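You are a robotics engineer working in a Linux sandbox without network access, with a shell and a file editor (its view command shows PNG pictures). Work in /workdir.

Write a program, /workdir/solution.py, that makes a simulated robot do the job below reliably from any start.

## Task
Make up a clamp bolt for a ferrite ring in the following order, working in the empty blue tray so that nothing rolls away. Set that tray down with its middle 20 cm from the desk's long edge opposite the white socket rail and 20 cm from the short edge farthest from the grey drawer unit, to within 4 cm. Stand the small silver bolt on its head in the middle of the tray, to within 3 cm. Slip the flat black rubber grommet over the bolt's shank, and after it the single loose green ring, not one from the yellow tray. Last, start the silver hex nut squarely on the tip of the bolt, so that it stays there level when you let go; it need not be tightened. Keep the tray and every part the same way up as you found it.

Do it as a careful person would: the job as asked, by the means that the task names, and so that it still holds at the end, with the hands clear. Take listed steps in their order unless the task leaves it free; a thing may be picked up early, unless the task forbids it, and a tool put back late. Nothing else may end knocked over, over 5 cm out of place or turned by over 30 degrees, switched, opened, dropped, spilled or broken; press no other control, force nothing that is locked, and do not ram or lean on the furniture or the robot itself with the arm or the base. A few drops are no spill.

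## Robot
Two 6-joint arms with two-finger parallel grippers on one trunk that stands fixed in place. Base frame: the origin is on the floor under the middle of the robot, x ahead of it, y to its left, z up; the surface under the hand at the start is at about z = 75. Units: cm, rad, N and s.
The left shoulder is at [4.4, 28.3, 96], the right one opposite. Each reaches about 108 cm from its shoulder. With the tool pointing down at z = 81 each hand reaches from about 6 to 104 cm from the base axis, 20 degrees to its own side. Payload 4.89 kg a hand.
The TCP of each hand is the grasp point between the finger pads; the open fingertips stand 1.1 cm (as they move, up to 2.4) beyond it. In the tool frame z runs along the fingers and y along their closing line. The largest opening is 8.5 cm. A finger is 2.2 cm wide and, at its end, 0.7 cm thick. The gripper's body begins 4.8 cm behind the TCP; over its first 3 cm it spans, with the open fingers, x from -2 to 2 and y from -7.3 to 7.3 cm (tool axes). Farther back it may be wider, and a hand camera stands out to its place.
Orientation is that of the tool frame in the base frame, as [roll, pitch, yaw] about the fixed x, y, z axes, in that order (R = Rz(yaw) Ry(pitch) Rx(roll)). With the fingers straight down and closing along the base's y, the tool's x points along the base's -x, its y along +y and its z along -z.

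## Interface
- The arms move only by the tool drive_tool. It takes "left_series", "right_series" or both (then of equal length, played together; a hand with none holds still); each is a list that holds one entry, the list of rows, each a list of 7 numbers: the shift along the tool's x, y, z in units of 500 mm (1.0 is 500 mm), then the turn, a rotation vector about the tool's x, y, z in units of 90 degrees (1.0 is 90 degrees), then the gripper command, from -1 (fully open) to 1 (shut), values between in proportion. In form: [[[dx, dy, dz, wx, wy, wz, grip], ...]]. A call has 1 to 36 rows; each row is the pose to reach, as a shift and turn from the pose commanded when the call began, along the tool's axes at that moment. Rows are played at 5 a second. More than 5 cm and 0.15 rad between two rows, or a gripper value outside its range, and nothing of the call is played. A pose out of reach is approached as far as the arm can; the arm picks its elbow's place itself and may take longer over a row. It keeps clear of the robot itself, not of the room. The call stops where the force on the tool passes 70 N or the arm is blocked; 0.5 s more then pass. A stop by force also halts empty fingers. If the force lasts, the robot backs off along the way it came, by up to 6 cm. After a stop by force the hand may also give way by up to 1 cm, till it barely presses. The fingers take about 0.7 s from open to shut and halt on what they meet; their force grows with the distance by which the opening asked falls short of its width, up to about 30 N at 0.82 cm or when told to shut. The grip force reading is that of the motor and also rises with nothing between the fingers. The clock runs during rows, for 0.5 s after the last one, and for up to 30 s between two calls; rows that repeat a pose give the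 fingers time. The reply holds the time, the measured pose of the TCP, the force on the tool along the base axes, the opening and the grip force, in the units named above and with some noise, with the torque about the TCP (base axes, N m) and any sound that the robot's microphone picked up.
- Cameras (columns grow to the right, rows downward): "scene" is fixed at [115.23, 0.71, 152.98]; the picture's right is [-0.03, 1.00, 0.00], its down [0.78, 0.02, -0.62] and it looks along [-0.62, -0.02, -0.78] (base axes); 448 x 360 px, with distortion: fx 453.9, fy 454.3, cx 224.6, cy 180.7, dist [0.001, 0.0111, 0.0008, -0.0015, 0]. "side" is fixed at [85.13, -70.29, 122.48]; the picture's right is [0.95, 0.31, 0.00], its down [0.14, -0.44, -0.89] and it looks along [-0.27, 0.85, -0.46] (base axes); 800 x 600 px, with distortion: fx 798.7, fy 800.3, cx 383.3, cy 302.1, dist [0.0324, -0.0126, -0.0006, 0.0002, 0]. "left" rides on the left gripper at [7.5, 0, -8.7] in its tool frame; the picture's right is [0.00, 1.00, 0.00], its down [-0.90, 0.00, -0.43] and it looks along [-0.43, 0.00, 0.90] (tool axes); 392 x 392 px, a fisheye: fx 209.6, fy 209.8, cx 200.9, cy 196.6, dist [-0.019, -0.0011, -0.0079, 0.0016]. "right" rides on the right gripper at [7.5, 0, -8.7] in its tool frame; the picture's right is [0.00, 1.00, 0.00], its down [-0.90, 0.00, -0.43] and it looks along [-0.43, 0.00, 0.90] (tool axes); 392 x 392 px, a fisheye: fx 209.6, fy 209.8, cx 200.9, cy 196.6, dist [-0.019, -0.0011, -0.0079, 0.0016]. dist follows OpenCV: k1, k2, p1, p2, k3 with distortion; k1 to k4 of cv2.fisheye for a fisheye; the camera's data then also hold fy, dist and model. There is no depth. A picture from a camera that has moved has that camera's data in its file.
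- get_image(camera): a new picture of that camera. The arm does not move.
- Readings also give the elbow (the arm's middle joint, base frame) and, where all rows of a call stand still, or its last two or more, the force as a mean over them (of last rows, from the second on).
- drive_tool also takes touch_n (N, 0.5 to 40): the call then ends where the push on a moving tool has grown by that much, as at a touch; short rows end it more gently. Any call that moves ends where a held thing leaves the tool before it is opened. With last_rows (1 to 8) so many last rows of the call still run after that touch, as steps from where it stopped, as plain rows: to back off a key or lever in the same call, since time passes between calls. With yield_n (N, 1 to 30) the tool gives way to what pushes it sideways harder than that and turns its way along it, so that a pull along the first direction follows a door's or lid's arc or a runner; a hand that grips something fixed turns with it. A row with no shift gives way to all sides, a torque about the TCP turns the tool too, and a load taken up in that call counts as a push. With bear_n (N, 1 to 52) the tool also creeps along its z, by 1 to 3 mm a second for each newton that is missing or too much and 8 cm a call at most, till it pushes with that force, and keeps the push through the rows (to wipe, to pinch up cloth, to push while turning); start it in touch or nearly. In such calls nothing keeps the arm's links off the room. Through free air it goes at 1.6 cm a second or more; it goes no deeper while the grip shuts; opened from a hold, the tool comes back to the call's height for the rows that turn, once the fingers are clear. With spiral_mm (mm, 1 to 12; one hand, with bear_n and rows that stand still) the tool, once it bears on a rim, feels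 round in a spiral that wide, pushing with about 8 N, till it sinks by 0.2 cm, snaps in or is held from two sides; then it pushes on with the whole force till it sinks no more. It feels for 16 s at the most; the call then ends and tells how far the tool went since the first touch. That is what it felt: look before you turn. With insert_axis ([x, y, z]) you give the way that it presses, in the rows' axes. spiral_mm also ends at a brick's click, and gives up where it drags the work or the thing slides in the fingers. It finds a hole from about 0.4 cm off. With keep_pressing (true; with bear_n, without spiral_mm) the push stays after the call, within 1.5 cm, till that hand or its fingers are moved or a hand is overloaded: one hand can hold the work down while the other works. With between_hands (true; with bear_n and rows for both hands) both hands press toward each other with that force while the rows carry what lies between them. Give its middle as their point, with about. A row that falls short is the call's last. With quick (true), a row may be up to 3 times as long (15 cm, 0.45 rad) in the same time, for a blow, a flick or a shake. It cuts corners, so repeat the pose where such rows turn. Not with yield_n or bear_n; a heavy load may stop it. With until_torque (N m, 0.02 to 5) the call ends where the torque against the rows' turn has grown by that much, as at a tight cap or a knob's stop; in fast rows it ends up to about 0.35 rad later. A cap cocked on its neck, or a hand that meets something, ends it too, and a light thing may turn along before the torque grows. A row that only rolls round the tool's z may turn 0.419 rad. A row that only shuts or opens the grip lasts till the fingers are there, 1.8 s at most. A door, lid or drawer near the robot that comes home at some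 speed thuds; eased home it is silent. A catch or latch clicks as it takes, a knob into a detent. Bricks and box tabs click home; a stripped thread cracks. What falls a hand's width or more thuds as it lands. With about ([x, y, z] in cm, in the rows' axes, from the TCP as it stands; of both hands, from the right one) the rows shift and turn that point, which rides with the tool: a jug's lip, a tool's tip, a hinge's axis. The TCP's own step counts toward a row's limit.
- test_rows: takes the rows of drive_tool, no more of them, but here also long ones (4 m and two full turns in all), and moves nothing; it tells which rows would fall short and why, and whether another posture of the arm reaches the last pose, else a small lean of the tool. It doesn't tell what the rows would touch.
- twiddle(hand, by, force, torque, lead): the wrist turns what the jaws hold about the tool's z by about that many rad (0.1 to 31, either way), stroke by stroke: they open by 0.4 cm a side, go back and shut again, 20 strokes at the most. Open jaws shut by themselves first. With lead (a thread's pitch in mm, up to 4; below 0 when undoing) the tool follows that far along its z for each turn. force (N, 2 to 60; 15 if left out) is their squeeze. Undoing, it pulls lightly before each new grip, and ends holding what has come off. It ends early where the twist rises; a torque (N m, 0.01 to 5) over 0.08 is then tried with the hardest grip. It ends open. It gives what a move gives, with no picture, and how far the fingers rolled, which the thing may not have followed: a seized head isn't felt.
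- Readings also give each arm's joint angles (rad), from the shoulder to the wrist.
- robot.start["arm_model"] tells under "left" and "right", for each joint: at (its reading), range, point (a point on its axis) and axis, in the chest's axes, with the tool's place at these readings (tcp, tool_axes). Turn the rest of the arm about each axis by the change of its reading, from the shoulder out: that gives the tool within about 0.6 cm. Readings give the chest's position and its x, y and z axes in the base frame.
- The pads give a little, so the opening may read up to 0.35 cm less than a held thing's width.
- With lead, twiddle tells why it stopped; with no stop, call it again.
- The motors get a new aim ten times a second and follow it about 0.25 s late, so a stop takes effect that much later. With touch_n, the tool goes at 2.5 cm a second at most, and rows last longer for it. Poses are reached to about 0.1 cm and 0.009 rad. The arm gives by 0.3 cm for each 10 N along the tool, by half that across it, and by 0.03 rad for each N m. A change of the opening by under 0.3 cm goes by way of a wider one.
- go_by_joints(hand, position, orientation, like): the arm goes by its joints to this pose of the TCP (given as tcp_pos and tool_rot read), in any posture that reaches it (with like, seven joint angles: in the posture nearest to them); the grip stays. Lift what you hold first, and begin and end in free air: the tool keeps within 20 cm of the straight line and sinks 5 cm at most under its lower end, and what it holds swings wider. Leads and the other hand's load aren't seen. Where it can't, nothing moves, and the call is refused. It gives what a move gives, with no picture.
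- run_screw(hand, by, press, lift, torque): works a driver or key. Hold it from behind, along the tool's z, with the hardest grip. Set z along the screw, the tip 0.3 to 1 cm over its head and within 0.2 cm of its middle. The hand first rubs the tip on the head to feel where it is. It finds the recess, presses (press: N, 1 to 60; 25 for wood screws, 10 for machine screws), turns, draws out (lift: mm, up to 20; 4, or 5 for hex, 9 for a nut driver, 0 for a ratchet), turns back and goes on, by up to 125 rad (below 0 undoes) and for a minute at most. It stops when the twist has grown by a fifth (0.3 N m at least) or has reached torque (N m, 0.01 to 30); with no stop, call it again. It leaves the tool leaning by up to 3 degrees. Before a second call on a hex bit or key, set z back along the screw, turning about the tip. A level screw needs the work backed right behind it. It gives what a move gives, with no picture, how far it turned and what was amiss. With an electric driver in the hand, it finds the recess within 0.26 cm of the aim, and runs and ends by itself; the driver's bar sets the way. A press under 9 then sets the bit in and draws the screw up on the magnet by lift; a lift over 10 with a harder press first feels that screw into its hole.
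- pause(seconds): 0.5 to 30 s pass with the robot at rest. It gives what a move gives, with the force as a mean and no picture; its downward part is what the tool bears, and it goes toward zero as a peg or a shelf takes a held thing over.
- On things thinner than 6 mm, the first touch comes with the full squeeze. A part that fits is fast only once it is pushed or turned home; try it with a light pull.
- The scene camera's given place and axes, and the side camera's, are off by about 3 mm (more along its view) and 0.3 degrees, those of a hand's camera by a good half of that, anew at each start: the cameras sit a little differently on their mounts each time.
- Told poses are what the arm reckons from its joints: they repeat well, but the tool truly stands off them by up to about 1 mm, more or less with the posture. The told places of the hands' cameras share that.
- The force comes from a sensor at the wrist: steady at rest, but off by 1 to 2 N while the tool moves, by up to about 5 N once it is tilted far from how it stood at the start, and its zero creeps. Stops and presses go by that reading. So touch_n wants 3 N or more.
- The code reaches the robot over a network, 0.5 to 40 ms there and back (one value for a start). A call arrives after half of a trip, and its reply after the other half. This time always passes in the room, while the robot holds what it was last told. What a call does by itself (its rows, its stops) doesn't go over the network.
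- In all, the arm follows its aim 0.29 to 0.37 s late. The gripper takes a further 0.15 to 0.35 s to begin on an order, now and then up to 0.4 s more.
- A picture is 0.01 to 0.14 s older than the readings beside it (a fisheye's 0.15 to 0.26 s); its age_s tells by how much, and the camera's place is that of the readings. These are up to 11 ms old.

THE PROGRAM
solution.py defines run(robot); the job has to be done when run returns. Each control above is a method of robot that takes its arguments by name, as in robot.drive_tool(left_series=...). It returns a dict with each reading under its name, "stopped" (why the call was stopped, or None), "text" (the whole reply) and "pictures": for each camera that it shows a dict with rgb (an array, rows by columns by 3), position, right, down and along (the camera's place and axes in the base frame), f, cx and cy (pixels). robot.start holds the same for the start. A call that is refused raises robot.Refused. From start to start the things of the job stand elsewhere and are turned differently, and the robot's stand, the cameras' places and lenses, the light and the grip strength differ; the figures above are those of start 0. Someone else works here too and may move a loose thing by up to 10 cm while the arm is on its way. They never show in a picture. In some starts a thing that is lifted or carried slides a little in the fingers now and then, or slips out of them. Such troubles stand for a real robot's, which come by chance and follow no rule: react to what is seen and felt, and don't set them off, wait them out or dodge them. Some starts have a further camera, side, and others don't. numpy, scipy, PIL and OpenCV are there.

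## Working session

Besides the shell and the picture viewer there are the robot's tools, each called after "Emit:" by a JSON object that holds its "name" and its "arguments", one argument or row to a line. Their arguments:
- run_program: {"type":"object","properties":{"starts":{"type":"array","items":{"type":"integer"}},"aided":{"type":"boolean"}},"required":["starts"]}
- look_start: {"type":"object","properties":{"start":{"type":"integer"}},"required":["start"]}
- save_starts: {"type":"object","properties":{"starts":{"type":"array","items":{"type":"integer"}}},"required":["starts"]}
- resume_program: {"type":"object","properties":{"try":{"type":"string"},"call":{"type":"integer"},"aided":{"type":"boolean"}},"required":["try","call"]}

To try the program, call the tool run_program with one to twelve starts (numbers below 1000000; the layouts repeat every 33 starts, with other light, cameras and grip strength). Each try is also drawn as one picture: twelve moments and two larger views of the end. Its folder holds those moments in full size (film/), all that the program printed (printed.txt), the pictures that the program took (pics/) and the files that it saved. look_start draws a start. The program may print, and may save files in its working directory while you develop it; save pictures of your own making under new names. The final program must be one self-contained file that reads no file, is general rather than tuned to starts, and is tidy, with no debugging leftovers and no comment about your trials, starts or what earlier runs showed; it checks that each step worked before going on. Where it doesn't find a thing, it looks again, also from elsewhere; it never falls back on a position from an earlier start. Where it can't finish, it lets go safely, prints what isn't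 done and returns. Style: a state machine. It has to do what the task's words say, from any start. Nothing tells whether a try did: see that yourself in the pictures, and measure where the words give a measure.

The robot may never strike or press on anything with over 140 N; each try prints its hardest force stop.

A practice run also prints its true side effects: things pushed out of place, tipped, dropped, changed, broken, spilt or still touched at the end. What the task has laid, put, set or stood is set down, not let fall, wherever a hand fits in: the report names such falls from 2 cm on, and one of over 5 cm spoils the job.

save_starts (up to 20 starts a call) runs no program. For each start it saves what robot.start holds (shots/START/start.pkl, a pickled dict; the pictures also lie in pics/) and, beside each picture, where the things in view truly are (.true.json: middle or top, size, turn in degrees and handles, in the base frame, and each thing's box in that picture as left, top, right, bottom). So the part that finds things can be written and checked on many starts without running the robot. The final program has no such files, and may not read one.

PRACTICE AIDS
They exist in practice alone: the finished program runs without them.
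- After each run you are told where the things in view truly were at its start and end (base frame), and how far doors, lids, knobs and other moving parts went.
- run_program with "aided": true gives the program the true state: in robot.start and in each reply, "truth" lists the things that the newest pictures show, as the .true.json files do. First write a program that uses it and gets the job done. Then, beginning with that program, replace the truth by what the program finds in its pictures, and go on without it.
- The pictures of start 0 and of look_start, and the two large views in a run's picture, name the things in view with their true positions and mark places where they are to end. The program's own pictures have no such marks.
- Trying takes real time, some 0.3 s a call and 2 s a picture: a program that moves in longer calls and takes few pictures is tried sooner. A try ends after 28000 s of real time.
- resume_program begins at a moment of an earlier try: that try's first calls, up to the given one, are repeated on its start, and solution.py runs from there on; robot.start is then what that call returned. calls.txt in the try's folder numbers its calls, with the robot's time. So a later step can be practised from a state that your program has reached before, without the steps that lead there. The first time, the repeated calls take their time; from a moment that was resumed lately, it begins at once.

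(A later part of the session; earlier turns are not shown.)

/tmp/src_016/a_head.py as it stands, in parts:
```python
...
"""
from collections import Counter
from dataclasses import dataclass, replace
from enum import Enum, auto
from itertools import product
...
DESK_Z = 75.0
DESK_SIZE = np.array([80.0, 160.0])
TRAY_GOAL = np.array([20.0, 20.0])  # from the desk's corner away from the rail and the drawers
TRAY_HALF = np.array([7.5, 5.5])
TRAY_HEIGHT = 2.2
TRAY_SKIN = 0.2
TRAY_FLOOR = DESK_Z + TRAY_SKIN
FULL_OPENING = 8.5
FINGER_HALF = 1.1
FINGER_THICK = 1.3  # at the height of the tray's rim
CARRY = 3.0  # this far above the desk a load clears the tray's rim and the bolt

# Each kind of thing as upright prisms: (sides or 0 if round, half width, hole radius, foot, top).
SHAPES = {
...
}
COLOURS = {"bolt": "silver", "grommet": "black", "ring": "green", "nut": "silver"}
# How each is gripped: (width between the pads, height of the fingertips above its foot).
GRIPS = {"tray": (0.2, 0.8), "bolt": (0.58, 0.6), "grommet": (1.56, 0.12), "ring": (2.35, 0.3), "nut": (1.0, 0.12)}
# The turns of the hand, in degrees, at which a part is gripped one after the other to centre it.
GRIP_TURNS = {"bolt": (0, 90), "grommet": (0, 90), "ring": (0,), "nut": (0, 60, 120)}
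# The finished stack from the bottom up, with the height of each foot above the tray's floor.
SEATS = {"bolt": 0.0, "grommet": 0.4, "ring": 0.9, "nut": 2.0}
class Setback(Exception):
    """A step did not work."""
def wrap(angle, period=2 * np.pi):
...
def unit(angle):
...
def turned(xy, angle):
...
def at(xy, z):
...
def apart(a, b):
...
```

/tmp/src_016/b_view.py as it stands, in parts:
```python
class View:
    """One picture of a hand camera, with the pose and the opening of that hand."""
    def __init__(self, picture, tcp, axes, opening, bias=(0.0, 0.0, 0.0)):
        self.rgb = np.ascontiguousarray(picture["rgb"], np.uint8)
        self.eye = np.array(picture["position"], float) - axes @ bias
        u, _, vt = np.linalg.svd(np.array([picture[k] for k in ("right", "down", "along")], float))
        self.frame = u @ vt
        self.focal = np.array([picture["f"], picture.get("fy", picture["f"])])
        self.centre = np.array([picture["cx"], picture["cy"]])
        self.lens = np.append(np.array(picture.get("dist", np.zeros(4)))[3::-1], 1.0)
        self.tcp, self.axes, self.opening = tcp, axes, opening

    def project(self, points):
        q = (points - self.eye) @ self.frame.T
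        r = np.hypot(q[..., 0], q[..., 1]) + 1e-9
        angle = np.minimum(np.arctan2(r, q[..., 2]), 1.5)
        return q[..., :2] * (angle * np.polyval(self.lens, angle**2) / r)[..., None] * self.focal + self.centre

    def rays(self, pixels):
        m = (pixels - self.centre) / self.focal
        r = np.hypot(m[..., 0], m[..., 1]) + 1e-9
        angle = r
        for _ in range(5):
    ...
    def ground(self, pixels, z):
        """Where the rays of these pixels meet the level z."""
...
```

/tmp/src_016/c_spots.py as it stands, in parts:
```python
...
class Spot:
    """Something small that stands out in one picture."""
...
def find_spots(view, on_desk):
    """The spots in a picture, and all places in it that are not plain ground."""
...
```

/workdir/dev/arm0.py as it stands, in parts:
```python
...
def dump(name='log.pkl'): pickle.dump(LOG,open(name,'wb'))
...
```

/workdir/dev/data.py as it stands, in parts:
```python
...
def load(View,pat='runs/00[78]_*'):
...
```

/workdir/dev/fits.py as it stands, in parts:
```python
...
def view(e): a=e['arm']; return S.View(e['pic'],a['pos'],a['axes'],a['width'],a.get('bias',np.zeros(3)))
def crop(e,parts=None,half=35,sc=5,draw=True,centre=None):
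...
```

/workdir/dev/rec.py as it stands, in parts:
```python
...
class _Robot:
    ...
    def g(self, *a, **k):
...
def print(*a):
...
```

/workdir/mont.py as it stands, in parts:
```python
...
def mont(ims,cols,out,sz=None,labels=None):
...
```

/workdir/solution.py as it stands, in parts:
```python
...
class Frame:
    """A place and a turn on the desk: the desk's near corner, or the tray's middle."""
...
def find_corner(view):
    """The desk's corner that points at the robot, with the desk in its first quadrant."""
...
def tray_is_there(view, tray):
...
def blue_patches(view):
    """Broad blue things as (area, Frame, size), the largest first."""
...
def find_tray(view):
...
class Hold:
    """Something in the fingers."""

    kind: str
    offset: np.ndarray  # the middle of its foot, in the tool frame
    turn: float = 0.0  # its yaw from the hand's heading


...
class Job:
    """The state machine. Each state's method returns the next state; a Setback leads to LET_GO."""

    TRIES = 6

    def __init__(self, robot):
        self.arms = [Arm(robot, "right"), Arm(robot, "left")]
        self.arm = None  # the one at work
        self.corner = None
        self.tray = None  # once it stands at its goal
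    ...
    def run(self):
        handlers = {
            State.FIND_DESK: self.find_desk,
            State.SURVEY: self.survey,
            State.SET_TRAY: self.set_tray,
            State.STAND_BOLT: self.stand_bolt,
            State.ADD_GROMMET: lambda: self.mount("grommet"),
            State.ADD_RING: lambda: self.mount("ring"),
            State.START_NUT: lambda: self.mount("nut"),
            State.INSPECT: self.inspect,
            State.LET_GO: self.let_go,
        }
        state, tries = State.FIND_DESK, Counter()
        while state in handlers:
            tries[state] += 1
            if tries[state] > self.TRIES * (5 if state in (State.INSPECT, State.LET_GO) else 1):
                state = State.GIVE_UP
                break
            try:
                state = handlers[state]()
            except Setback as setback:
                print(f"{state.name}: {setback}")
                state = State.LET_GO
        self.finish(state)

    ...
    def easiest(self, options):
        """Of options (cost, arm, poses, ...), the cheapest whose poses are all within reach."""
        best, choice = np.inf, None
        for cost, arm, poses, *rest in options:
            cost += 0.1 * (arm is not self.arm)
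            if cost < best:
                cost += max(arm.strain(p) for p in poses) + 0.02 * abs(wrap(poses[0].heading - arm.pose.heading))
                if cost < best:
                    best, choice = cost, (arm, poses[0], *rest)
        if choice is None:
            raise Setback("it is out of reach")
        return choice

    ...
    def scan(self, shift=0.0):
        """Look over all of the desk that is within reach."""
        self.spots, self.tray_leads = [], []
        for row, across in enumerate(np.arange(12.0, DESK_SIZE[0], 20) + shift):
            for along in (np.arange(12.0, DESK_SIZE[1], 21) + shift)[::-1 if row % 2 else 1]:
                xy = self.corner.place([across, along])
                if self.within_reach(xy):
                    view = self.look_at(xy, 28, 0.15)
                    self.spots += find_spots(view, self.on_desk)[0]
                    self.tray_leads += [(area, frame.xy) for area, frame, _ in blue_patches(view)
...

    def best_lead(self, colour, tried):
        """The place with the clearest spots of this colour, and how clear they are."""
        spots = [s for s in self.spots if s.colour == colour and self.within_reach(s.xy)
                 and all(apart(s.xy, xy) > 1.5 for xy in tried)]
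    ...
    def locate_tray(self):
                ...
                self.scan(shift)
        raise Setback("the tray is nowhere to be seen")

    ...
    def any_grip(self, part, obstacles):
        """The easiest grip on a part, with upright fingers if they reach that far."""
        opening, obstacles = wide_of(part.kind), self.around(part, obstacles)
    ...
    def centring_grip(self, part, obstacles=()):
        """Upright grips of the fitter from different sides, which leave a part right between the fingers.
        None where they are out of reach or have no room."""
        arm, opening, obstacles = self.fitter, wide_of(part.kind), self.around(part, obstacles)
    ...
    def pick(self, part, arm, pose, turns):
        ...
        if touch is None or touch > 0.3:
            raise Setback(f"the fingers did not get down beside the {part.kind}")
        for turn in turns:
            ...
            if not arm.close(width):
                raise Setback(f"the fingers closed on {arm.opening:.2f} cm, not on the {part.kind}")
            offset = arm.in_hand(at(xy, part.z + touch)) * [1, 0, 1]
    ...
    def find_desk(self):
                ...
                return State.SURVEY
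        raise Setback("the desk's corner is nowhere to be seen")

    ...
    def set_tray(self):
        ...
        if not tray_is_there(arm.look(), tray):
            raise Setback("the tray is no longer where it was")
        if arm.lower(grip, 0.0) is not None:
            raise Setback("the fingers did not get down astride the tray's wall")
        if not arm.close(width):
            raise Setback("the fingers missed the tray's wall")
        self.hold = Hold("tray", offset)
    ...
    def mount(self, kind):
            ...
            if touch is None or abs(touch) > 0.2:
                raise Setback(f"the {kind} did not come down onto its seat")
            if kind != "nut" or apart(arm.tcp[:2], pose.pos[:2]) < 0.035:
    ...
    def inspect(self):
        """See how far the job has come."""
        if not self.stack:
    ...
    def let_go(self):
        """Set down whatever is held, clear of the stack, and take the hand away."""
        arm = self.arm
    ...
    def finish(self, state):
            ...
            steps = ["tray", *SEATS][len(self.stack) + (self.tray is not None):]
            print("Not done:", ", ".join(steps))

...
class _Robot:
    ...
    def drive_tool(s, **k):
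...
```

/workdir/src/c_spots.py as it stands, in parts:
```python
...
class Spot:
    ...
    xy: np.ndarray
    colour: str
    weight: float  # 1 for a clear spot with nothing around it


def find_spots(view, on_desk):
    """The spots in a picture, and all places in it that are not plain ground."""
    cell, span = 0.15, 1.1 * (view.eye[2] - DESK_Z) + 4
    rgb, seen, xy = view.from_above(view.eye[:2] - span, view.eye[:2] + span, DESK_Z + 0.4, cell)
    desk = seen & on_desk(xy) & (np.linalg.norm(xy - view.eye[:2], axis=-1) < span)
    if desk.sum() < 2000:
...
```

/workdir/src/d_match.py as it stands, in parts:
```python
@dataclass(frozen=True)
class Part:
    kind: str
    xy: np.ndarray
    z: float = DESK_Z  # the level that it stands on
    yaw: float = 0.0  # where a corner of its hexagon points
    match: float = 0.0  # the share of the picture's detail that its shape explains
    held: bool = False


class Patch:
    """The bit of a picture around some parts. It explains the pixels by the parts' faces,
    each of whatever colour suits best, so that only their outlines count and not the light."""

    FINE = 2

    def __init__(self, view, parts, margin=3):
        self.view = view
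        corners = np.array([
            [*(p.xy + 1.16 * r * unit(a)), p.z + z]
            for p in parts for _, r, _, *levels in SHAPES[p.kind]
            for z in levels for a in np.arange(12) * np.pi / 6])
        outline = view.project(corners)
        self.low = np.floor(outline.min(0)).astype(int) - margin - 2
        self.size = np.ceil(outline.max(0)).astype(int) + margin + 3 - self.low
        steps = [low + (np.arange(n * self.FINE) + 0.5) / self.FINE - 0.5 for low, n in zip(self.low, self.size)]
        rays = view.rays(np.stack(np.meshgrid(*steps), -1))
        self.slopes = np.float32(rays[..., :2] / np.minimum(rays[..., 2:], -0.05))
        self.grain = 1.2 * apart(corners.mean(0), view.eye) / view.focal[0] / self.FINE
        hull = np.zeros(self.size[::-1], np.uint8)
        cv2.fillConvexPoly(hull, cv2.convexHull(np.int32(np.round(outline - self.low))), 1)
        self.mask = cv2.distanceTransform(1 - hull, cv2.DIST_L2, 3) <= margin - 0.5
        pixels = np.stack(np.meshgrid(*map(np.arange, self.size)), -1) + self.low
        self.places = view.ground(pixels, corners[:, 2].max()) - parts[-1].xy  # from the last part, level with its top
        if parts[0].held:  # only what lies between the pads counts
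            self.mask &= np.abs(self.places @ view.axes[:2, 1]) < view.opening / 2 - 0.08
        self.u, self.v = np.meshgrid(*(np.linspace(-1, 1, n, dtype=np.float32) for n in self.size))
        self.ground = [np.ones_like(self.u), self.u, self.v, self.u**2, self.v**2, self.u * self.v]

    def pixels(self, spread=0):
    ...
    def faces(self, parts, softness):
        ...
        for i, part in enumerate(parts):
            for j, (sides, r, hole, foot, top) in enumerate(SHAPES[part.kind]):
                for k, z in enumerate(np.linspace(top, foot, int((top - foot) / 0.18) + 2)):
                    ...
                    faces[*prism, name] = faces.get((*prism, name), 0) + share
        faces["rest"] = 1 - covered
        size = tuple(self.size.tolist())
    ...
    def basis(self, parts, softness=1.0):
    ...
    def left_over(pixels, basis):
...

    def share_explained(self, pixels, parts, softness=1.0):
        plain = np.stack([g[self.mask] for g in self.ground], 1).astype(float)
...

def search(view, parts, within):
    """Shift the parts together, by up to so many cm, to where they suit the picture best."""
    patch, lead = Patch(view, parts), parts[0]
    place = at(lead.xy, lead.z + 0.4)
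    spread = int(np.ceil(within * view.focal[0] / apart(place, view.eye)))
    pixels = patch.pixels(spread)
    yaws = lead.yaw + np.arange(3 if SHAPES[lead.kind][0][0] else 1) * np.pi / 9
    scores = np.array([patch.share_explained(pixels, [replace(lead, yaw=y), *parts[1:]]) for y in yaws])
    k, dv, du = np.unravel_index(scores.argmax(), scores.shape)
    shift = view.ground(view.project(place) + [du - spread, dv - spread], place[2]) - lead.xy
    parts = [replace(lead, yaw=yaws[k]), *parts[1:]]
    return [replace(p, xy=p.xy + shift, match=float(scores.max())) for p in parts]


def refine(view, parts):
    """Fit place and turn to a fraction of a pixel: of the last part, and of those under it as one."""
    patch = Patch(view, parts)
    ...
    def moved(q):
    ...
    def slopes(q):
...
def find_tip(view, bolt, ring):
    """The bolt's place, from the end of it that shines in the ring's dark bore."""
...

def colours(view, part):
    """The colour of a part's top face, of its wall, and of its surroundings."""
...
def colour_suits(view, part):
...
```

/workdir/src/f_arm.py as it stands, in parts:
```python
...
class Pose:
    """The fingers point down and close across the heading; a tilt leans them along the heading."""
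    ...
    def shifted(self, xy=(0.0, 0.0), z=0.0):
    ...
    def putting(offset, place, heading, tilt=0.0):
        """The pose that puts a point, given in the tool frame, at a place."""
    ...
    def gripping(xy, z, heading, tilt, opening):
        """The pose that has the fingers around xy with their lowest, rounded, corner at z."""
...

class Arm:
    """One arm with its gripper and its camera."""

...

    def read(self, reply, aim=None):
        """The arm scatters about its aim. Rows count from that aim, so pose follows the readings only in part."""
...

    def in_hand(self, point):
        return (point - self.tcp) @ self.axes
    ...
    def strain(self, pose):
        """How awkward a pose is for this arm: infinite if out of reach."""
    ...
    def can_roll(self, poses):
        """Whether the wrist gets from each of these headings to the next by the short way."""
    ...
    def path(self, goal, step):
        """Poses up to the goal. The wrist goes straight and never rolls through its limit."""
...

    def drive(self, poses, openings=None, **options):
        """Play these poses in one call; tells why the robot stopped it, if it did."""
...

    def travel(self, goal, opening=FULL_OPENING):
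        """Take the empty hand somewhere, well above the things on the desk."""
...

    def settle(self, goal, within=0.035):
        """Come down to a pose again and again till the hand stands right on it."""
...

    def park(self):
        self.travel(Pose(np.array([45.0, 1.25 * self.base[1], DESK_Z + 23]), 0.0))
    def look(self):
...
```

```bash
cd /workdir; python - <<'E'
import re
s=open('src/a_head.py').read()
old=s[s.index('# Each kind of thing as upright prisms'):s.index('COLOURS =')]
new='''

@dataclass(frozen=True)
class Prism:
    """An upright piece of a part: round, six-sided, or a box that spans a stretch along the part's yaw."""

    sides: int
    radius: float  # half its width
    hole: float
    foot: float
    top: float
    span: tuple = (0.0, 0.0)

    def corners(self, yaw):
        around = 1.16 * self.radius * unit(yaw + np.arange(12) * np.pi / 6).T
        if self.sides == 4:
            around = turned(list(product(self.span, (-self.radius, self.radius))), yaw)
        return np.vstack([at(around, self.foot), at(around, self.top)])

    def outside(self, xy, yaw):
        """How far these points are outside its wall."""
        if self.sides == 0:
            return np.hypot(xy[..., 0], xy[..., 1]) - self.radius
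        if self.sides == 4:
            along, across = (xy @ np.float32(unit(yaw + a)) for a in (0, np.pi / 2))
            return np.maximum(np.maximum(self.span[0] - along, along - self.span[1]), np.abs(across) - self.radius)
        return np.max([np.abs(xy @ np.float32(unit(yaw + (k + 0.5) * np.pi / 3))) for k in range(3)], 0) - self.radius


SHAPES = {
    "bolt": (Prism(6, 0.5, 0.0, 0.0, 0.4), Prism(0, 0.3, 0.0, 0.4, 2.0)),
    "grommet": (Prism(0, 0.8, 0.41, 0.0, 0.5),),
    "ring": (Prism(0, 1.13, 0.73, 0.0, 1.0),),
    "nut": (Prism(6, 0.5, 0.26, 0.0, 0.5),),
    "spacer": (Prism(6, 0.4, 0.18, 0.0, 1.0),),
    "fallen bolt": (Prism(4, 0.52, 0.0, 0.25, 0.75, (-1.0, -0.6)), Prism(4, 0.33, 0.0, 0.75, 0.98, (-0.95, -0.55)),
                    Prism(4, 0.29, 0.0, 0.25, 0.5, (-0.6, 1.0)), Prism(4, 0.15, 0.0, 0.5, 0.66, (-0.6, 1.0))),
}
'''
s=s.replace('\n'+old,new)
s=s.replace('''"nut": "silver"}''','''"nut": "silver", "fallen bolt": "silver"}''')
open('src/a_head.py','w').write(s)

s=open('src/d_match.py').read()
s=s.replace('''    yaw: float = 0.0  # where a corner of its hexagon points
    match: float = 0.0  # the share of the picture's detail that its shape explains
    held: bool = False
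''','''    yaw: float = 0.0  # where a corner of its hexagon points, or the tip of a fallen bolt
    match: float = 0.0  # the share of the picture's detail that its shape explains

    @property
    def corners(self):
        return np.vstack([prism.corners(self.yaw) for prism in SHAPES[self.kind]]) + at(self.xy, self.z)
''')
s=s.replace('''        corners = np.array([
            [*(p.xy + 1.16 * r * unit(a)), p.z + z]
            for p in parts for _, r, _, *levels in SHAPES[p.kind]
            for z in levels for a in np.arange(12) * np.pi / 6])
''','''        corners = np.vstack([part.corners for part in parts])
''')
s=s.replace('''        if parts[0].held:  # only what lies between the pads counts
            self.mask &= np.abs(self.places @ view.axes[:2, 1]) < view.opening / 2 - 0.08
''','')
old=s[s.index("            for j, (sides, r, hole, foot, top)"):s.index("        faces[\"rest\"] = 1 - covered")]
new='''            for j, prism in enumerate(SHAPES[part.kind]):
                for z in np.linspace(prism.top, prism.foot, int((prism.top - prism.foot) / 0.18) + 2):
                    slices.append((z, (i, j), part, prism))
        covered, faces = np.zeros(self.slopes.shape[:2], np.float32), {}
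        for z, key, part, prism in sorted(slices, key=lambda s: -s[0] - s[2].z):
            xy = self.slopes * np.float32(part.z + z - self.view.eye[2]) + np.float32(self.view.eye[:2] - part.xy)
            radius, depth = np.hypot(xy[..., 0], xy[..., 1]), -prism.outside(xy, part.yaw)
            if prism.hole:
                depth = np.minimum(depth, radius - prism.hole)
            new = np.maximum(np.clip(depth / self.grain + 0.5, 0, 1) - covered, 0)
            covered += new
            bore = (radius < (prism.radius + prism.hole) / 2) & (prism.hole > 0)
            shares = {"top": new} if z == prism.top else {"wall": new * ~bore, "bore": new * bore}
            if z == prism.foot:
                shares["through"] = (1 - covered) * bore
            for name, share in shares.items():
                if prism.hole or name in ("top", "wall"):
                    faces[*key, name] = faces.get((*key, name), 0) + share
'''
s=s.replace(old,new)
old=s[s.index("def search("):s.index("def refine(")]
new='''def search(view, parts, within):
    """Shift the parts together, by up to so many cm, and turn the first, to where they suit the picture best."""
    lead = parts[0]
    place = at(lead.xy, lead.z + 0.4)
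    spread = int(np.ceil(within * view.focal[0] / apart(place, view.eye)))
    yaws = lead.yaw + np.arange({0: 1, 4: 18, 6: 3}[SHAPES[lead.kind][0].sides]) * np.pi / 9
    trials = [[replace(lead, yaw=yaw), *parts[1:]] for yaw in yaws]
    patch = Patch(view, sum(trials, []))
    pixels = patch.pixels(spread)
    scores = np.array([patch.share_explained(pixels, trial) for trial in trials])
    k, dv, du = np.unravel_index(scores.argmax(), scores.shape)
    shift = view.ground(view.project(place) + [du - spread, dv - spread], place[2]) - lead.xy
    return [replace(p, xy=p.xy + shift, match=float(scores.max())) for p in trials[k]]


'''
s=s.replace(old,new)
open('src/d_match.py','w').write(s)
E
sed -i 's/SHAPES\[\([a-z.]*\)\]\[0\]\[1\]/SHAPES[\1][0].radius/g' src/g_job.py
python dev/ident.py
cat > dev/ident2.py <<'E'
import sys,pickle,numpy as np
sys.path.insert(0,'/workdir/dev'); import data
S=data.src(); items=pickle.load(open('/workdir/dev/ident.pkl','rb')); rows=[]
def score(v,p,margin,eps):
    P=S.Patch(v,[p],margin); px=P.pixels()[0,0]
    plain=np.stack([g[P.mask] for g in P.ground],1).astype(float)
    miss,det=(P.left_over(px,b) for b in (P.basis([p]),plain)); n=1e-4*px.shape[-1]
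    if eps:
        rest=P.faces([p],1.)['rest'][P.mask]>.98
        C=np.cov(miss[:,rest]); w,U=np.linalg.eigh(C); g=np.sqrt((w[0]+eps**2)/(w+eps**2)); W=U@np.diag(g)@U.T
        miss,det=W@miss,W@det; n*=.3
    return 1-((miss**2).sum()+n)/((det**2).sum()+n)
for pic,tcp,axes,op,xy,lab,src in items[int(sys.argv[1])::2]:
    v=S.View(pic,tcp,axes,op); r={}
    px=v.rgb[tuple(v.project(S.at(xy+[1.5,0],75)).astype(int)[::-1])]
    z=75.2 if px[2]>1.3*px[0] else 75.
    for k in S.SHAPES:
        p=S.search(v,[S.Part(k,np.array(xy),z)],1.0)[0]
        if p.match<.3: continue
        ok=S.colour_suits(v,p); m0=p.match; p=S.refine(v,[p])[0]
        r[k]=dict(p=vars(p),ok=ok,m0=m0,m=p.match,col=S.colours(v,p),**{f's{m}_{e}':score(v,p,m,e/1000) for m in (4,10) for e in (0,10,20)})
    rows.append((lab,src,z,r))
pickle.dump(rows,open(f'/workdir/dev/ident2_{sys.argv[1]}.pkl','wb'))
E
export OMP_NUM_THREADS=1 OPENBLAS_NUM_THREADS=1; time (python dev/ident2.py 0 & python dev/ident2.py 1; wait)
```

```text
Counter({'none': 441, 'grommet': 51, 'bolt': 45, 'nut': 43, 'ring': 29, 'spacer': 4})
real	7m27.191s
user	14m36.189s
sys	0m3.130s
```

```bash
cd /workdir; cat > /tmp/b.py <<'E'
import pickle,numpy as np,collections
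rows=sum((pickle.load(open(f'/workdir/dev/ident2_{i}.pkl','rb')) for i in (0,1)),[])
np.set_printoptions(precision=2,linewidth=200,suppress=True)
for key in ('s10_0','s10_10','s10_20'):
  for rank in (key,'s4_0'):
    pos=collections.defaultdict(list); neg=collections.defaultdict(list); conf=collections.Counter()
    for lab,src,z,r in rows:
        c={k:x for k,x in r.items() if x['ok'] and x['m0']>.4}
        if z>75: continue
        b=max(c,key=lambda k:c[k][rank],default=None)
        if b==lab: pos[lab].append(c[b][key])
        else:
            if b: neg[b].append((round(c[b][key],2),lab))
            if lab!='none': conf[lab,b]+=1
    print('==',key,rank,dict(conf))
    for k in ('bolt','nut','grommet','ring','fallen bolt'):
        print('  ',k,len(pos[k]),np.sort(pos[k])[:7],'neg',[(float(a),b[:2]) for a,b in sorted(neg[k])[::-1][:6]])
E
python /tmp/b.py
```

```text
== s10_0 s10_0 {('bolt', 'spacer'): 2}
   bolt 41 [0.68 0.83 0.83 0.84 0.84 0.84 0.87] neg [(0.61, 'no'), (0.6, 'no'), (0.59, 'no'), (0.56, 'no'), (0.56, 'no'), (0.54, 'no')]
   nut 43 [0.68 0.72 0.77 0.78 0.79 0.79 0.79] neg [(0.67, 'no'), (0.66, 'no'), (0.65, 'no'), (0.62, 'no'), (0.6, 'no'), (0.58, 'no')]
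   grommet 43 [0.54 0.55 0.55 0.69 0.69 0.69 0.7 ] neg [(0.95, 'no'), (0.33, 'no'), (0.33, 'no'), (0.33, 'no'), (0.27, 'no'), (0.15, 'no')]
   ring 27 [0.7  0.71 0.71 0.72 0.73 0.75 0.76] neg []
   fallen bolt 0 [] neg [(0.77, 'no'), (0.75, 'no'), (0.72, 'no'), (0.71, 'no'), (0.7, 'no'), (0.7, 'no')]
== s10_0 s4_0 {('ring', 'grommet'): 15, ('grommet', 'bolt'): 1, ('grommet', 'nut'): 5, ('bolt', 'spacer'): 2}
   bolt 41 [0.68 0.83 0.83 0.84 0.84 0.84 0.87] neg [(0.67, 'no'), (0.65, 'no'), (0.6, 'no'), (0.59, 'no'), (0.56, 'no'), (0.56, 'no')]
   nut 43 [0.68 0.72 0.77 0.78 0.79 0.79 0.79] neg [(0.67, 'no'), (0.62, 'no'), (0.6, 'no'), (0.58, 'no'), (0.56, 'no'), (0.5, 'no')]
   grommet 37 [0.55 0.69 0.73 0.74 0.74 0.76 0.77] neg [(0.95, 'no'), (0.76, 'ri'), (0.72, 'ri'), (0.7, 'ri'), (0.69, 'ri'), (0.68, 'ri')]
   ring 12 [0.71 0.79 0.79 0.8  0.8  0.81 0.82] neg []
   fallen bolt 0 [] neg [(0.77, 'no'), (0.75, 'no'), (0.72, 'no'), (0.71, 'no'), (0.7, 'no'), (0.7, 'no')]
== s10_10 s10_10 {('bolt', 'spacer'): 2}
   bolt 41 [0.8  0.82 0.85 0.85 0.86 0.86 0.86] neg [(0.49, 'no'), (0.49, 'no'), (0.47, 'no'), (0.45, 'no'), (0.43, 'no'), (0.4, 'no')]
   nut 43 [0.69 0.74 0.75 0.77 0.77 0.78 0.8 ] neg [(0.56, 'no'), (0.55, 'no'), (0.55, 'no'), (0.54, 'no'), (0.53, 'no'), (0.49, 'no')]
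   grommet 43 [0.59 0.6  0.63 0.63 0.65 0.66 0.67] neg [(0.93, 'no'), (0.23, 'no'), (0.23, 'no'), (0.21, 'no'), (0.09, 'no')]
   ring 27 [0.82 0.83 0.84 0.85 0.85 0.85 0.86] neg []
   fallen bolt 0 [] neg [(0.82, 'no'), (0.76, 'no'), (0.67, 'no'), (0.66, 'no'), (0.66, 'no'), (0.63, 'no')]
== s10_10 s4_0 {('ring', 'grommet'): 15, ('grommet', 'bolt'): 1, ('grommet', 'nut'): 5, ('bolt', 'spacer'): 2}
   bolt 41 [0.8  0.82 0.85 0.85 0.86 0.86 0.86] neg [(0.55, 'no'), (0.53, 'no'), (0.49, 'no'), (0.47, 'no'), (0.43, 'no'), (0.4, 'no')]
   nut 43 [0.69 0.74 0.75 0.77 0.77 0.78 0.8 ] neg [(0.55, 'no'), (0.49, 'no'), (0.46, 'no'), (0.4, 'no'), (0.39, 'no'), (0.39, 'no')]
   grommet 37 [0.6  0.67 0.69 0.71 0.72 0.76 0.76] neg [(0.93, 'no'), (0.73, 'ri'), (0.73, 'ri'), (0.73, 'ri'), (0.72, 'ri'), (0.72, 'ri')]
   ring 12 [0.85 0.87 0.88 0.88 0.88 0.89 0.89] neg []
   fallen bolt 0 [] neg [(0.82, 'no'), (0.76, 'no'), (0.67, 'no'), (0.66, 'no'), (0.66, 'no'), (0.62, 'no')]
== s10_20 s10_20 {('bolt', 'spacer'): 2}
   bolt 41 [0.82 0.83 0.86 0.86 0.87 0.87 0.87] neg [(0.55, 'no'), (0.53, 'no'), (0.51, 'no'), (0.5, 'no'), (0.5, 'no'), (0.46, 'no')]
   nut 43 [0.72 0.74 0.75 0.78 0.79 0.79 0.8 ] neg [(0.62, 'no'), (0.61, 'no'), (0.59, 'no'), (0.59, 'no'), (0.59, 'no'), (0.55, 'no')]
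   grommet 43 [0.57 0.58 0.6  0.68 0.69 0.69 0.69] neg [(0.95, 'no'), (0.28, 'no'), (0.27, 'no'), (0.25, 'no'), (0.11, 'no')]
   ring 27 [0.8  0.8  0.82 0.83 0.83 0.83 0.84] neg []
   fallen bolt 0 [] neg [(0.81, 'no'), (0.75, 'no'), (0.69, 'no'), (0.68, 'no'), (0.68, 'no'), (0.65, 'no')]
== s10_20 s4_0 {('ring', 'grommet'): 15, ('grommet', 'bolt'): 1, ('grommet', 'nut'): 5, ('bolt', 'spacer'): 2}
   bolt 41 [0.82 0.83 0.86 0.86 0.87 0.87 0.87] neg [(0.62, 'no'), (0.6, 'no'), (0.55, 'no'), (0.5, 'no'), (0.49, 'no'), (0.45, 'no')]
   nut 43 [0.72 0.74 0.75 0.78 0.79 0.79 0.8 ] neg [(0.62, 'no'), (0.55, 'no'), (0.5, 'no'), (0.46, 'no'), (0.44, 'no'), (0.43, 'no')]
   grommet 37 [0.58 0.69 0.71 0.73 0.75 0.78 0.8 ] neg [(0.95, 'no'), (0.75, 'ri'), (0.75, 'ri'), (0.74, 'ri'), (0.74, 'ri'), (0.73, 'ri')]
   ring 12 [0.83 0.85 0.87 0.87 0.87 0.88 0.89] neg []
   fallen bolt 0 [] neg [(0.81, 'no'), (0.75, 'no'), (0.69, 'no'), (0.68, 'no'), (0.66, 'no'), (0.65, 'no')]
```

```bash
cd /workdir; cat > /tmp/b.py <<'E'
from dev.fits import *
np.set_printoptions(precision=2,linewidth=200,suppress=True)
items=pickle.load(open('dev/ident.pkl','rb'))
R=[(it,r) for i in (0,1) for it,r in zip(items[i::2],pickle.load(open(f'/workdir/dev/ident2_{i}.pkl','rb')))]
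ims=[];lab=[]
g=collections.defaultdict(list) if 0 else {}
for it,(l,src,z,r) in R:
    c={k:x for k,x in r.items() if x['ok'] and x['m0']>.4}
    if 'grommet' in c and l in('ring','grommet'):
        t=c['grommet']['col'][0]+.02; g.setdefault(l,[]).append(t[1]/max(t[0],t[2]))
    b=max(c,key=lambda k:c[k]['s10_10'],default=None)
    if (b!=l and b and c[b]['s10_10']>.6 and z==75) or (z>75 and l!='none' and (b!=l or c[b]['s4_10']<.8)) or (l==b=='grommet' and c[b]['s10_10']<.64):
        e=dict(pic=it[0],arm=dict(pos=it[1],axes=it[2],width=it[3]))
        ims.append(crop(e,[S.Part(l if l!='none' else b,np.array(it[4]),z)],30,3,False)); lab.append(f"{src[4:]} {l[:4]}>{b and b[:4]} {c[b]['s10_10'] if b else 0:.2f}")
for k,v in g.items(): print(k,np.sort(v))
mont(ims[:28],7,'/tmp/v.png',labels=lab)
E
python /tmp/b.py
```

```text
ring [1.12 1.15 1.18 1.18 1.27 1.3  1.34 1.36 1.37 1.38 1.39 1.4  1.44 1.46 1.51 1.53]
grommet [0.84 0.85 0.88 0.88 0.89 0.89 0.89 0.9  0.9  0.9  0.9  0.9  0.91 0.92 0.92 0.93 0.93 0.93 0.93 0.93 0.93 0.93 0.93 0.94 0.94 0.94 0.94 0.95 0.95 0.95 0.95 0.95 0.95 0.95 0.96 0.96 0.96 0.96 0.96
 0.97 0.97 0.97 0.97 0.98 0.98 0.98 0.98 0.99 0.99 1.   1.02]
```

View /tmp/v.png

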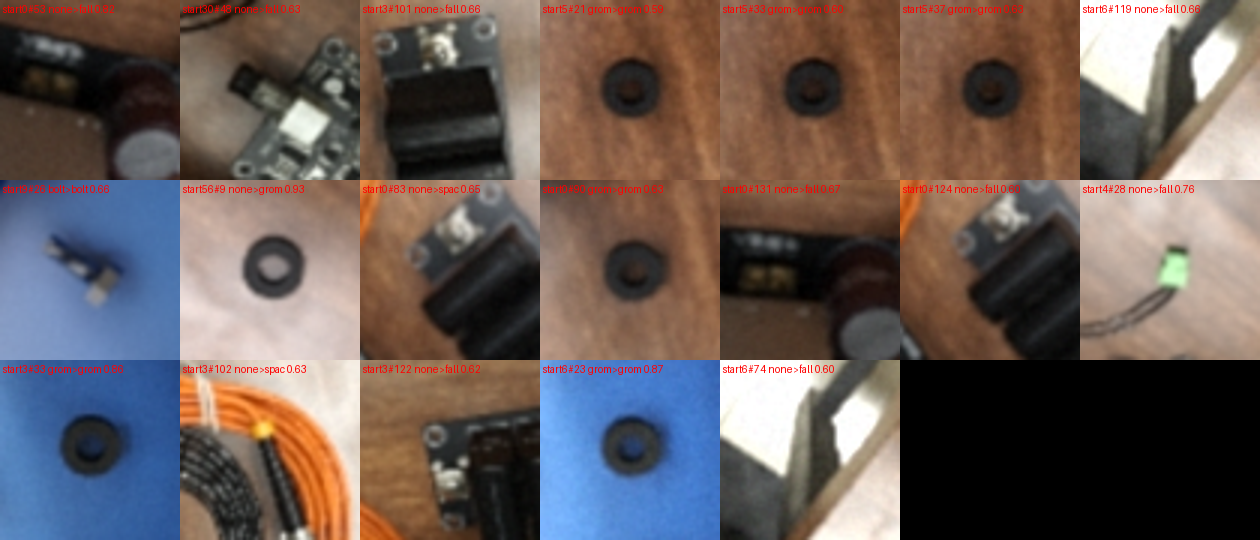

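```bash
cd /workdir; cp -r src src_v018; python - <<'E'
s=open('src/a_head.py').read()
s=s.replace('''from collections import Counter
''','''from collections import Counter
from copy import copy
''')
s=s.replace('''CARRY = 3.0  # this far above the desk a load clears the tray's rim and the bolt
''','''HOVER = 3.4  # this far above the ground the fingers clear the tray's rim and the stack
RAISING_TILTS = -0.95, 0.5  # of the hand, as it takes up a fallen bolt and as it stands it on its head
''')
old=s[s.index('# How each is gripped'):s.index('# The turns of the hand')]
s=s.replace(old,'''# How each is handled: (width between the pads, height of the fingertips above its foot, height of carrying).
GRIPS = {
    "tray": (0.2, 0.8, 3.0),
    "bolt": (0.58, 0.6, 3.3),
    "grommet": (1.56, 0.12, 2.7),
    "ring": (2.35, 0.3, 3.0),
    "nut": (1.0, 0.12, 2.7),
    "fallen bolt": (1.08, 0.08, 2.9),
}
''')
s=s.replace('''"grommet": (0, 90), "ring"''','''"grommet": (0, 90, 0), "ring"''')
open('src/a_head.py','w').write(s)

s=open('src/b_view.py').read()
s=s.replace('''        self.tcp, self.axes, self.opening = tcp, axes, opening
''','''        self.tcp, self.axes, self.opening = tcp, axes, opening
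        self.painted = np.zeros(self.rgb.shape[:2], np.uint8)

    def without(self, points):
        """This view with the thing that spans these points painted over."""
        view, hull = copy(self), np.zeros_like(self.painted)
        cv2.fillConvexPoly(hull, cv2.convexHull(np.int32(self.project(points).round())), 1)
        view.painted = cv2.dilate(hull, np.ones((5, 5), np.uint8))
        surroundings = cv2.medianBlur(cv2.inpaint(self.rgb, view.painted, 3, cv2.INPAINT_TELEA), 61)
        view.rgb = np.where(view.painted[..., None], surroundings, self.rgb)
        return view
''')
open('src/b_view.py','w').write(s)

s=open('src/c_spots.py').read()
s=s.replace('''    colour: str
''','''    colour: str  # None if it can't be told
''')
s=s.replace('''def find_spots(view, on_desk):
    """The spots in a picture, and all places in it that are not plain ground."""''','''def find_spots(view, region):
    """The spots that a picture shows in a region, and all places there that are not plain ground."""''')
s=s.replace('''    desk = seen & on_desk(xy) & (np''','''    seen &= region(xy)
    desk = seen & (np''')
open('src/c_spots.py','w').write(s)

s=open('src/d_match.py').read()
s=s.replace('''        self.mask = cv2.distanceTransform(1 - hull, cv2.DIST_L2, 3) <= margin - 0.5
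        pixels = np.stack(np.meshgrid(*map(np.arange, self.size)), -1) + self.low
''','''        pixels = np.stack(np.meshgrid(*map(np.arange, self.size)), -1) + self.low
        self.mask = cv2.distanceTransform(1 - hull, cv2.DIST_L2, 3) <= margin - 0.5
        self.margin = hull == 0
        clear = self.mask & (cv2.remap(view.painted, np.float32(pixels), None, cv2.INTER_NEAREST) == 0)
        if clear.sum() > self.mask.sum() / 2:
            self.mask = clear
''')
old=s[s.index("    def share_explained("):s.index("def search(")]
s=s.replace(old,'''    def misses(self, pixels, parts, softness=1.0):
        """What is left unexplained with the parts and without them."""
        plain = np.stack([g[self.mask] for g in self.ground], 1).astype(float)
        return self.left_over(pixels, self.basis(parts, softness)), self.left_over(pixels, plain)

    def share_explained(self, pixels, parts, softness=1.0):
        miss, detail = ((m**2).sum((-1, -2)) + 1e-4 * m.shape[-1] for m in self.misses(pixels, parts, softness))
        return 1 - miss / detail

    def clearness(self, part):
        """The share explained, counting for less the hues in which the ground varies, as wood does by its grain."""
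        misses = self.misses(self.pixels()[0, 0], [part])
        spread, hues = np.linalg.eigh(np.cov(misses[0][:, self.margin[self.mask]]) + 1e-4 * np.eye(3))
        miss, detail = ((spread[0] / spread) @ ((hues.T @ m) ** 2).sum(1) + 3e-5 * m.shape[-1] for m in misses)
        return float(1 - miss / detail)


''')
old=s[s.index("def colours("):]
s=s.replace(old,'''def find_nut(view, stack):
    """The stack with a nut wherever on top of it one suits best, and how much that adds to the match."""
    def on_top(xy, yaw=0.0):
        return [*stack, Part("nut", xy, TRAY_FLOOR + SEATS["nut"], yaw)]

    places = stack[0].xy + np.array([xy for xy in 0.25 * np.mgrid[-4:5, -4:5].reshape(2, -1).T if np.hypot(*xy) < 1.1])
    patch = Patch(view, [*stack, *(on_top(xy)[-1] for xy in places)], 1)
    pixels = patch.pixels()[0, 0]
    xy = max(places, key=lambda xy: patch.share_explained(pixels, on_top(xy)))
    yaw = max(np.arange(4) * np.pi / 12, key=lambda yaw: patch.share_explained(pixels, on_top(xy, yaw)))
    parts = refine(view, on_top(xy, yaw))
    with_nut, without = (1 - patch.share_explained(pixels, p) for p in (parts, stack))
    return parts, float(1 - with_nut / without)


def colours(view, part):
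    """The colour of a part's top faces and that of its surroundings."""
    patch = Patch(view, [part], 4)
    faces, pixels = patch.faces([part], 1.0), patch.pixels()[0, 0] ** (1 / 1.4)
    top = sum(share for key, share in faces.items() if key[-1] == "top")
    return [pixels @ w / (w.sum() + 1e-9) + 0.02 for w in (top[patch.mask] ** 4, faces["rest"][patch.mask] ** 4)]


def colour_suits(view, part):
    top, rest = colours(view, part)
    red, green, blue = top
    brassy, greenish = (green - blue) / (green + blue), green > 1.08 * max(red, blue)
    if part.kind == "ring":
        in_yellow_tray = rest[1] > max(0.8 * rest[0], 1.7 * rest[2])
        return greenish and not in_yellow_tray
    if part.kind == "grommet":
        return top.mean() < min(0.62 * rest.mean(), 0.5) and top.max() < 1.6 * top.min() and not greenish
    if part.kind == "spacer":
        return brassy > 0.025 and green < 1.02 * red < 1.5 * green
    if part.kind == "fallen bolt":  # it mirrors what is around it
        return not greenish
    return brassy < 0.07 and top.max() < 1.33 * top.min() and top.mean() > 0.55 * rest.mean()


def identify(view, xy, z, kinds):
    """The kind of part that a spot is likeliest to be. Only what has plain ground around it counts."""
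    fits = []
    for kind in kinds:
        part, = search(view, [Part(kind, np.array(xy, float), z)], 1.0)
        if part.match > 0.3 and colour_suits(view, part):
            part, = refine(view, [part])
            fits.append(replace(part, match=Patch(view, [part], 10 if z == DESK_Z else 6).clearness(part)))
    best = max(fits, key=lambda p: p.match, default=None)
    return best if best and best.match > (0.63 if COLOURS.get(best.kind) == "silver" else 0.45) else None


''')
open('src/d_match.py','w').write(s)

s=open('src/f_arm.py').read()
old=s[s.index("    def read(self"):s.index("    def in_hand(")]
s=s.replace(old,'''    def read(self, reply, place=None, frame=None):
        """The arm scatters about its aim. Rows count from that aim, so pose and frame follow the readings only in part."""
        self.tcp = np.array(reply[f"{self.name}_tcp_pos"], float)
        self.axes = Rotation.from_euler("xyz", reply[f"{self.name}_tool_rot"]).as_matrix()
        self.opening = reply[f"{self.name}_width"]
        if place is None or reply["stopped"] or apart(place, self.tcp) > 0.2:
            place, frame = self.tcp, self.axes
        self.frame = frame = frame @ Rotation.from_rotvec(0.3 * turn_between(frame, self.axes)).as_matrix()
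        heading, tilt = np.arctan2(-frame[0, 1], frame[1, 1]), np.arctan2(-frame[2, 0], -frame[2, 2])
        self.pose = Pose(place + 0.3 * (self.tcp - place), heading, tilt)

''')
s=s.replace('''class Arm:
''','''def turn_between(axes, other):
    return Rotation.from_matrix(axes.T @ other).as_rotvec()


class Arm:
''')
old=s[s.index("    def drive(self"):s.index("    def travel(")]
s=s.replace(old,'''    def drive(self, places, frames=None, openings=None, **options):
        """Play these rows in one call; tells why the robot stopped it, if it did."""
        frames = frames or [self.frame] * len(places)
        openings = [self.asked] * len(places) if openings is None else openings
        self.asked = openings[-1]
        rows = np.array([
            [*(place - self.pose.pos) @ self.frame / 50, *turn_between(self.frame, frame) / (np.pi / 2),
             1 - 2 * opening / FULL_OPENING]
            for place, frame, opening in zip(places, frames, openings)]).tolist()
        try:
            reply = self.robot.drive_tool(**{f"{self.name}_series": [rows]}, **options)
        except self.robot.Refused as refusal:
            raise Setback(f"the move was refused: {refusal}") from refusal
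        self.read(reply, places[-1], frames[-1])
        if self.load and (self.opening < self.load - min(0.25, 0.6 * self.load) or "left the tool" in str(reply["stopped"])):
            self.load = None
            raise Setback("the load slipped out of the fingers")
        return reply["stopped"]

    def move(self, goal, step=4.5):
        while True:
            poses = self.path(goal, step)
            rows = poses[:33] + poses[:33][-1:] * 3
            stopped = self.drive([p.pos for p in rows], [p.axes for p in rows])
            if stopped or apart(self.pose.pos, rows[-1].pos) > 1.0:
                raise Setback(f"the {self.name} arm did not get there: {stopped or 'out of reach'}")
            if len(poses) <= 33:
                return

''')
old=s[s.index("    def settle(self"):s.index("    def park(")]
s=s.replace(old,'''    def settle(self, goal, offset):
        """Come down to a pose again and again till a point of the load, given in the tool frame, is right in place."""
        for attempt in range(8):
            if attempt:
                self.move(goal.shifted(z=0.3))
            self.move(goal)
            if apart((self.tcp + self.axes @ offset)[:2], (goal.pos + goal.axes @ offset)[:2]) < 0.03:
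                return

    def lower(self, z, beyond=0.6):
        """Go slowly straight down to a height, and a little beyond, till something is touched.
        Returns how far above that height the touch was, or None if there was none."""
        height = np.inf
        for _ in range(4):
            depth = self.pose.pos[2] - z + beyond
            depths = np.linspace(0, depth, int(np.clip(depth / 0.06, 1, 36)) + 1)[1:]
            if not self.drive([self.pose.shifted(z=-d).pos for d in depths], touch_n=4):
                return None
            before, height = height, self.tcp[2] - z
            if height < 0.2 or before - height < 0.1:
                break
        return height

    def close(self, width):
        """Grip a thing of about this width; tells whether that is what the fingers met.
        They close by small steps, as a light part would jump and sit askew if they struck it."""
        steps = np.arange(max(width - 0.6, 0.0), self.asked - 0.3, 0.33)[::-1]
        openings = np.append(np.repeat(steps, 4), [steps[-1]] * 4)[-36:]
        self.drive([self.pose.pos] * len(openings), openings=openings)
        self.load = self.opening if max(width - 0.25, 0.1) < self.opening < width + 0.25 else None
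        return self.load is not None

    def release(self, gap=1.0):
        self.asked, self.load = min(self.opening + gap, FULL_OPENING), None
        self.drive([self.pose.pos] * 7)

''')
open('src/f_arm.py','w').write(s)
E
cat > src/g_job.py <<'E'
HEADINGS = np.radians(np.arange(0, 360, 10))
TILTS = np.array([0.0, -0.1, 0.1, -0.2, 0.2, -0.3, 0.3, -0.4, 0.4, -0.5, 0.5, -0.6])


@dataclass(frozen=True)
class Grip:
    """A way to take hold of a thing."""

    arm: Arm
    heading: float
    width: float
    tilt: float = 0.0
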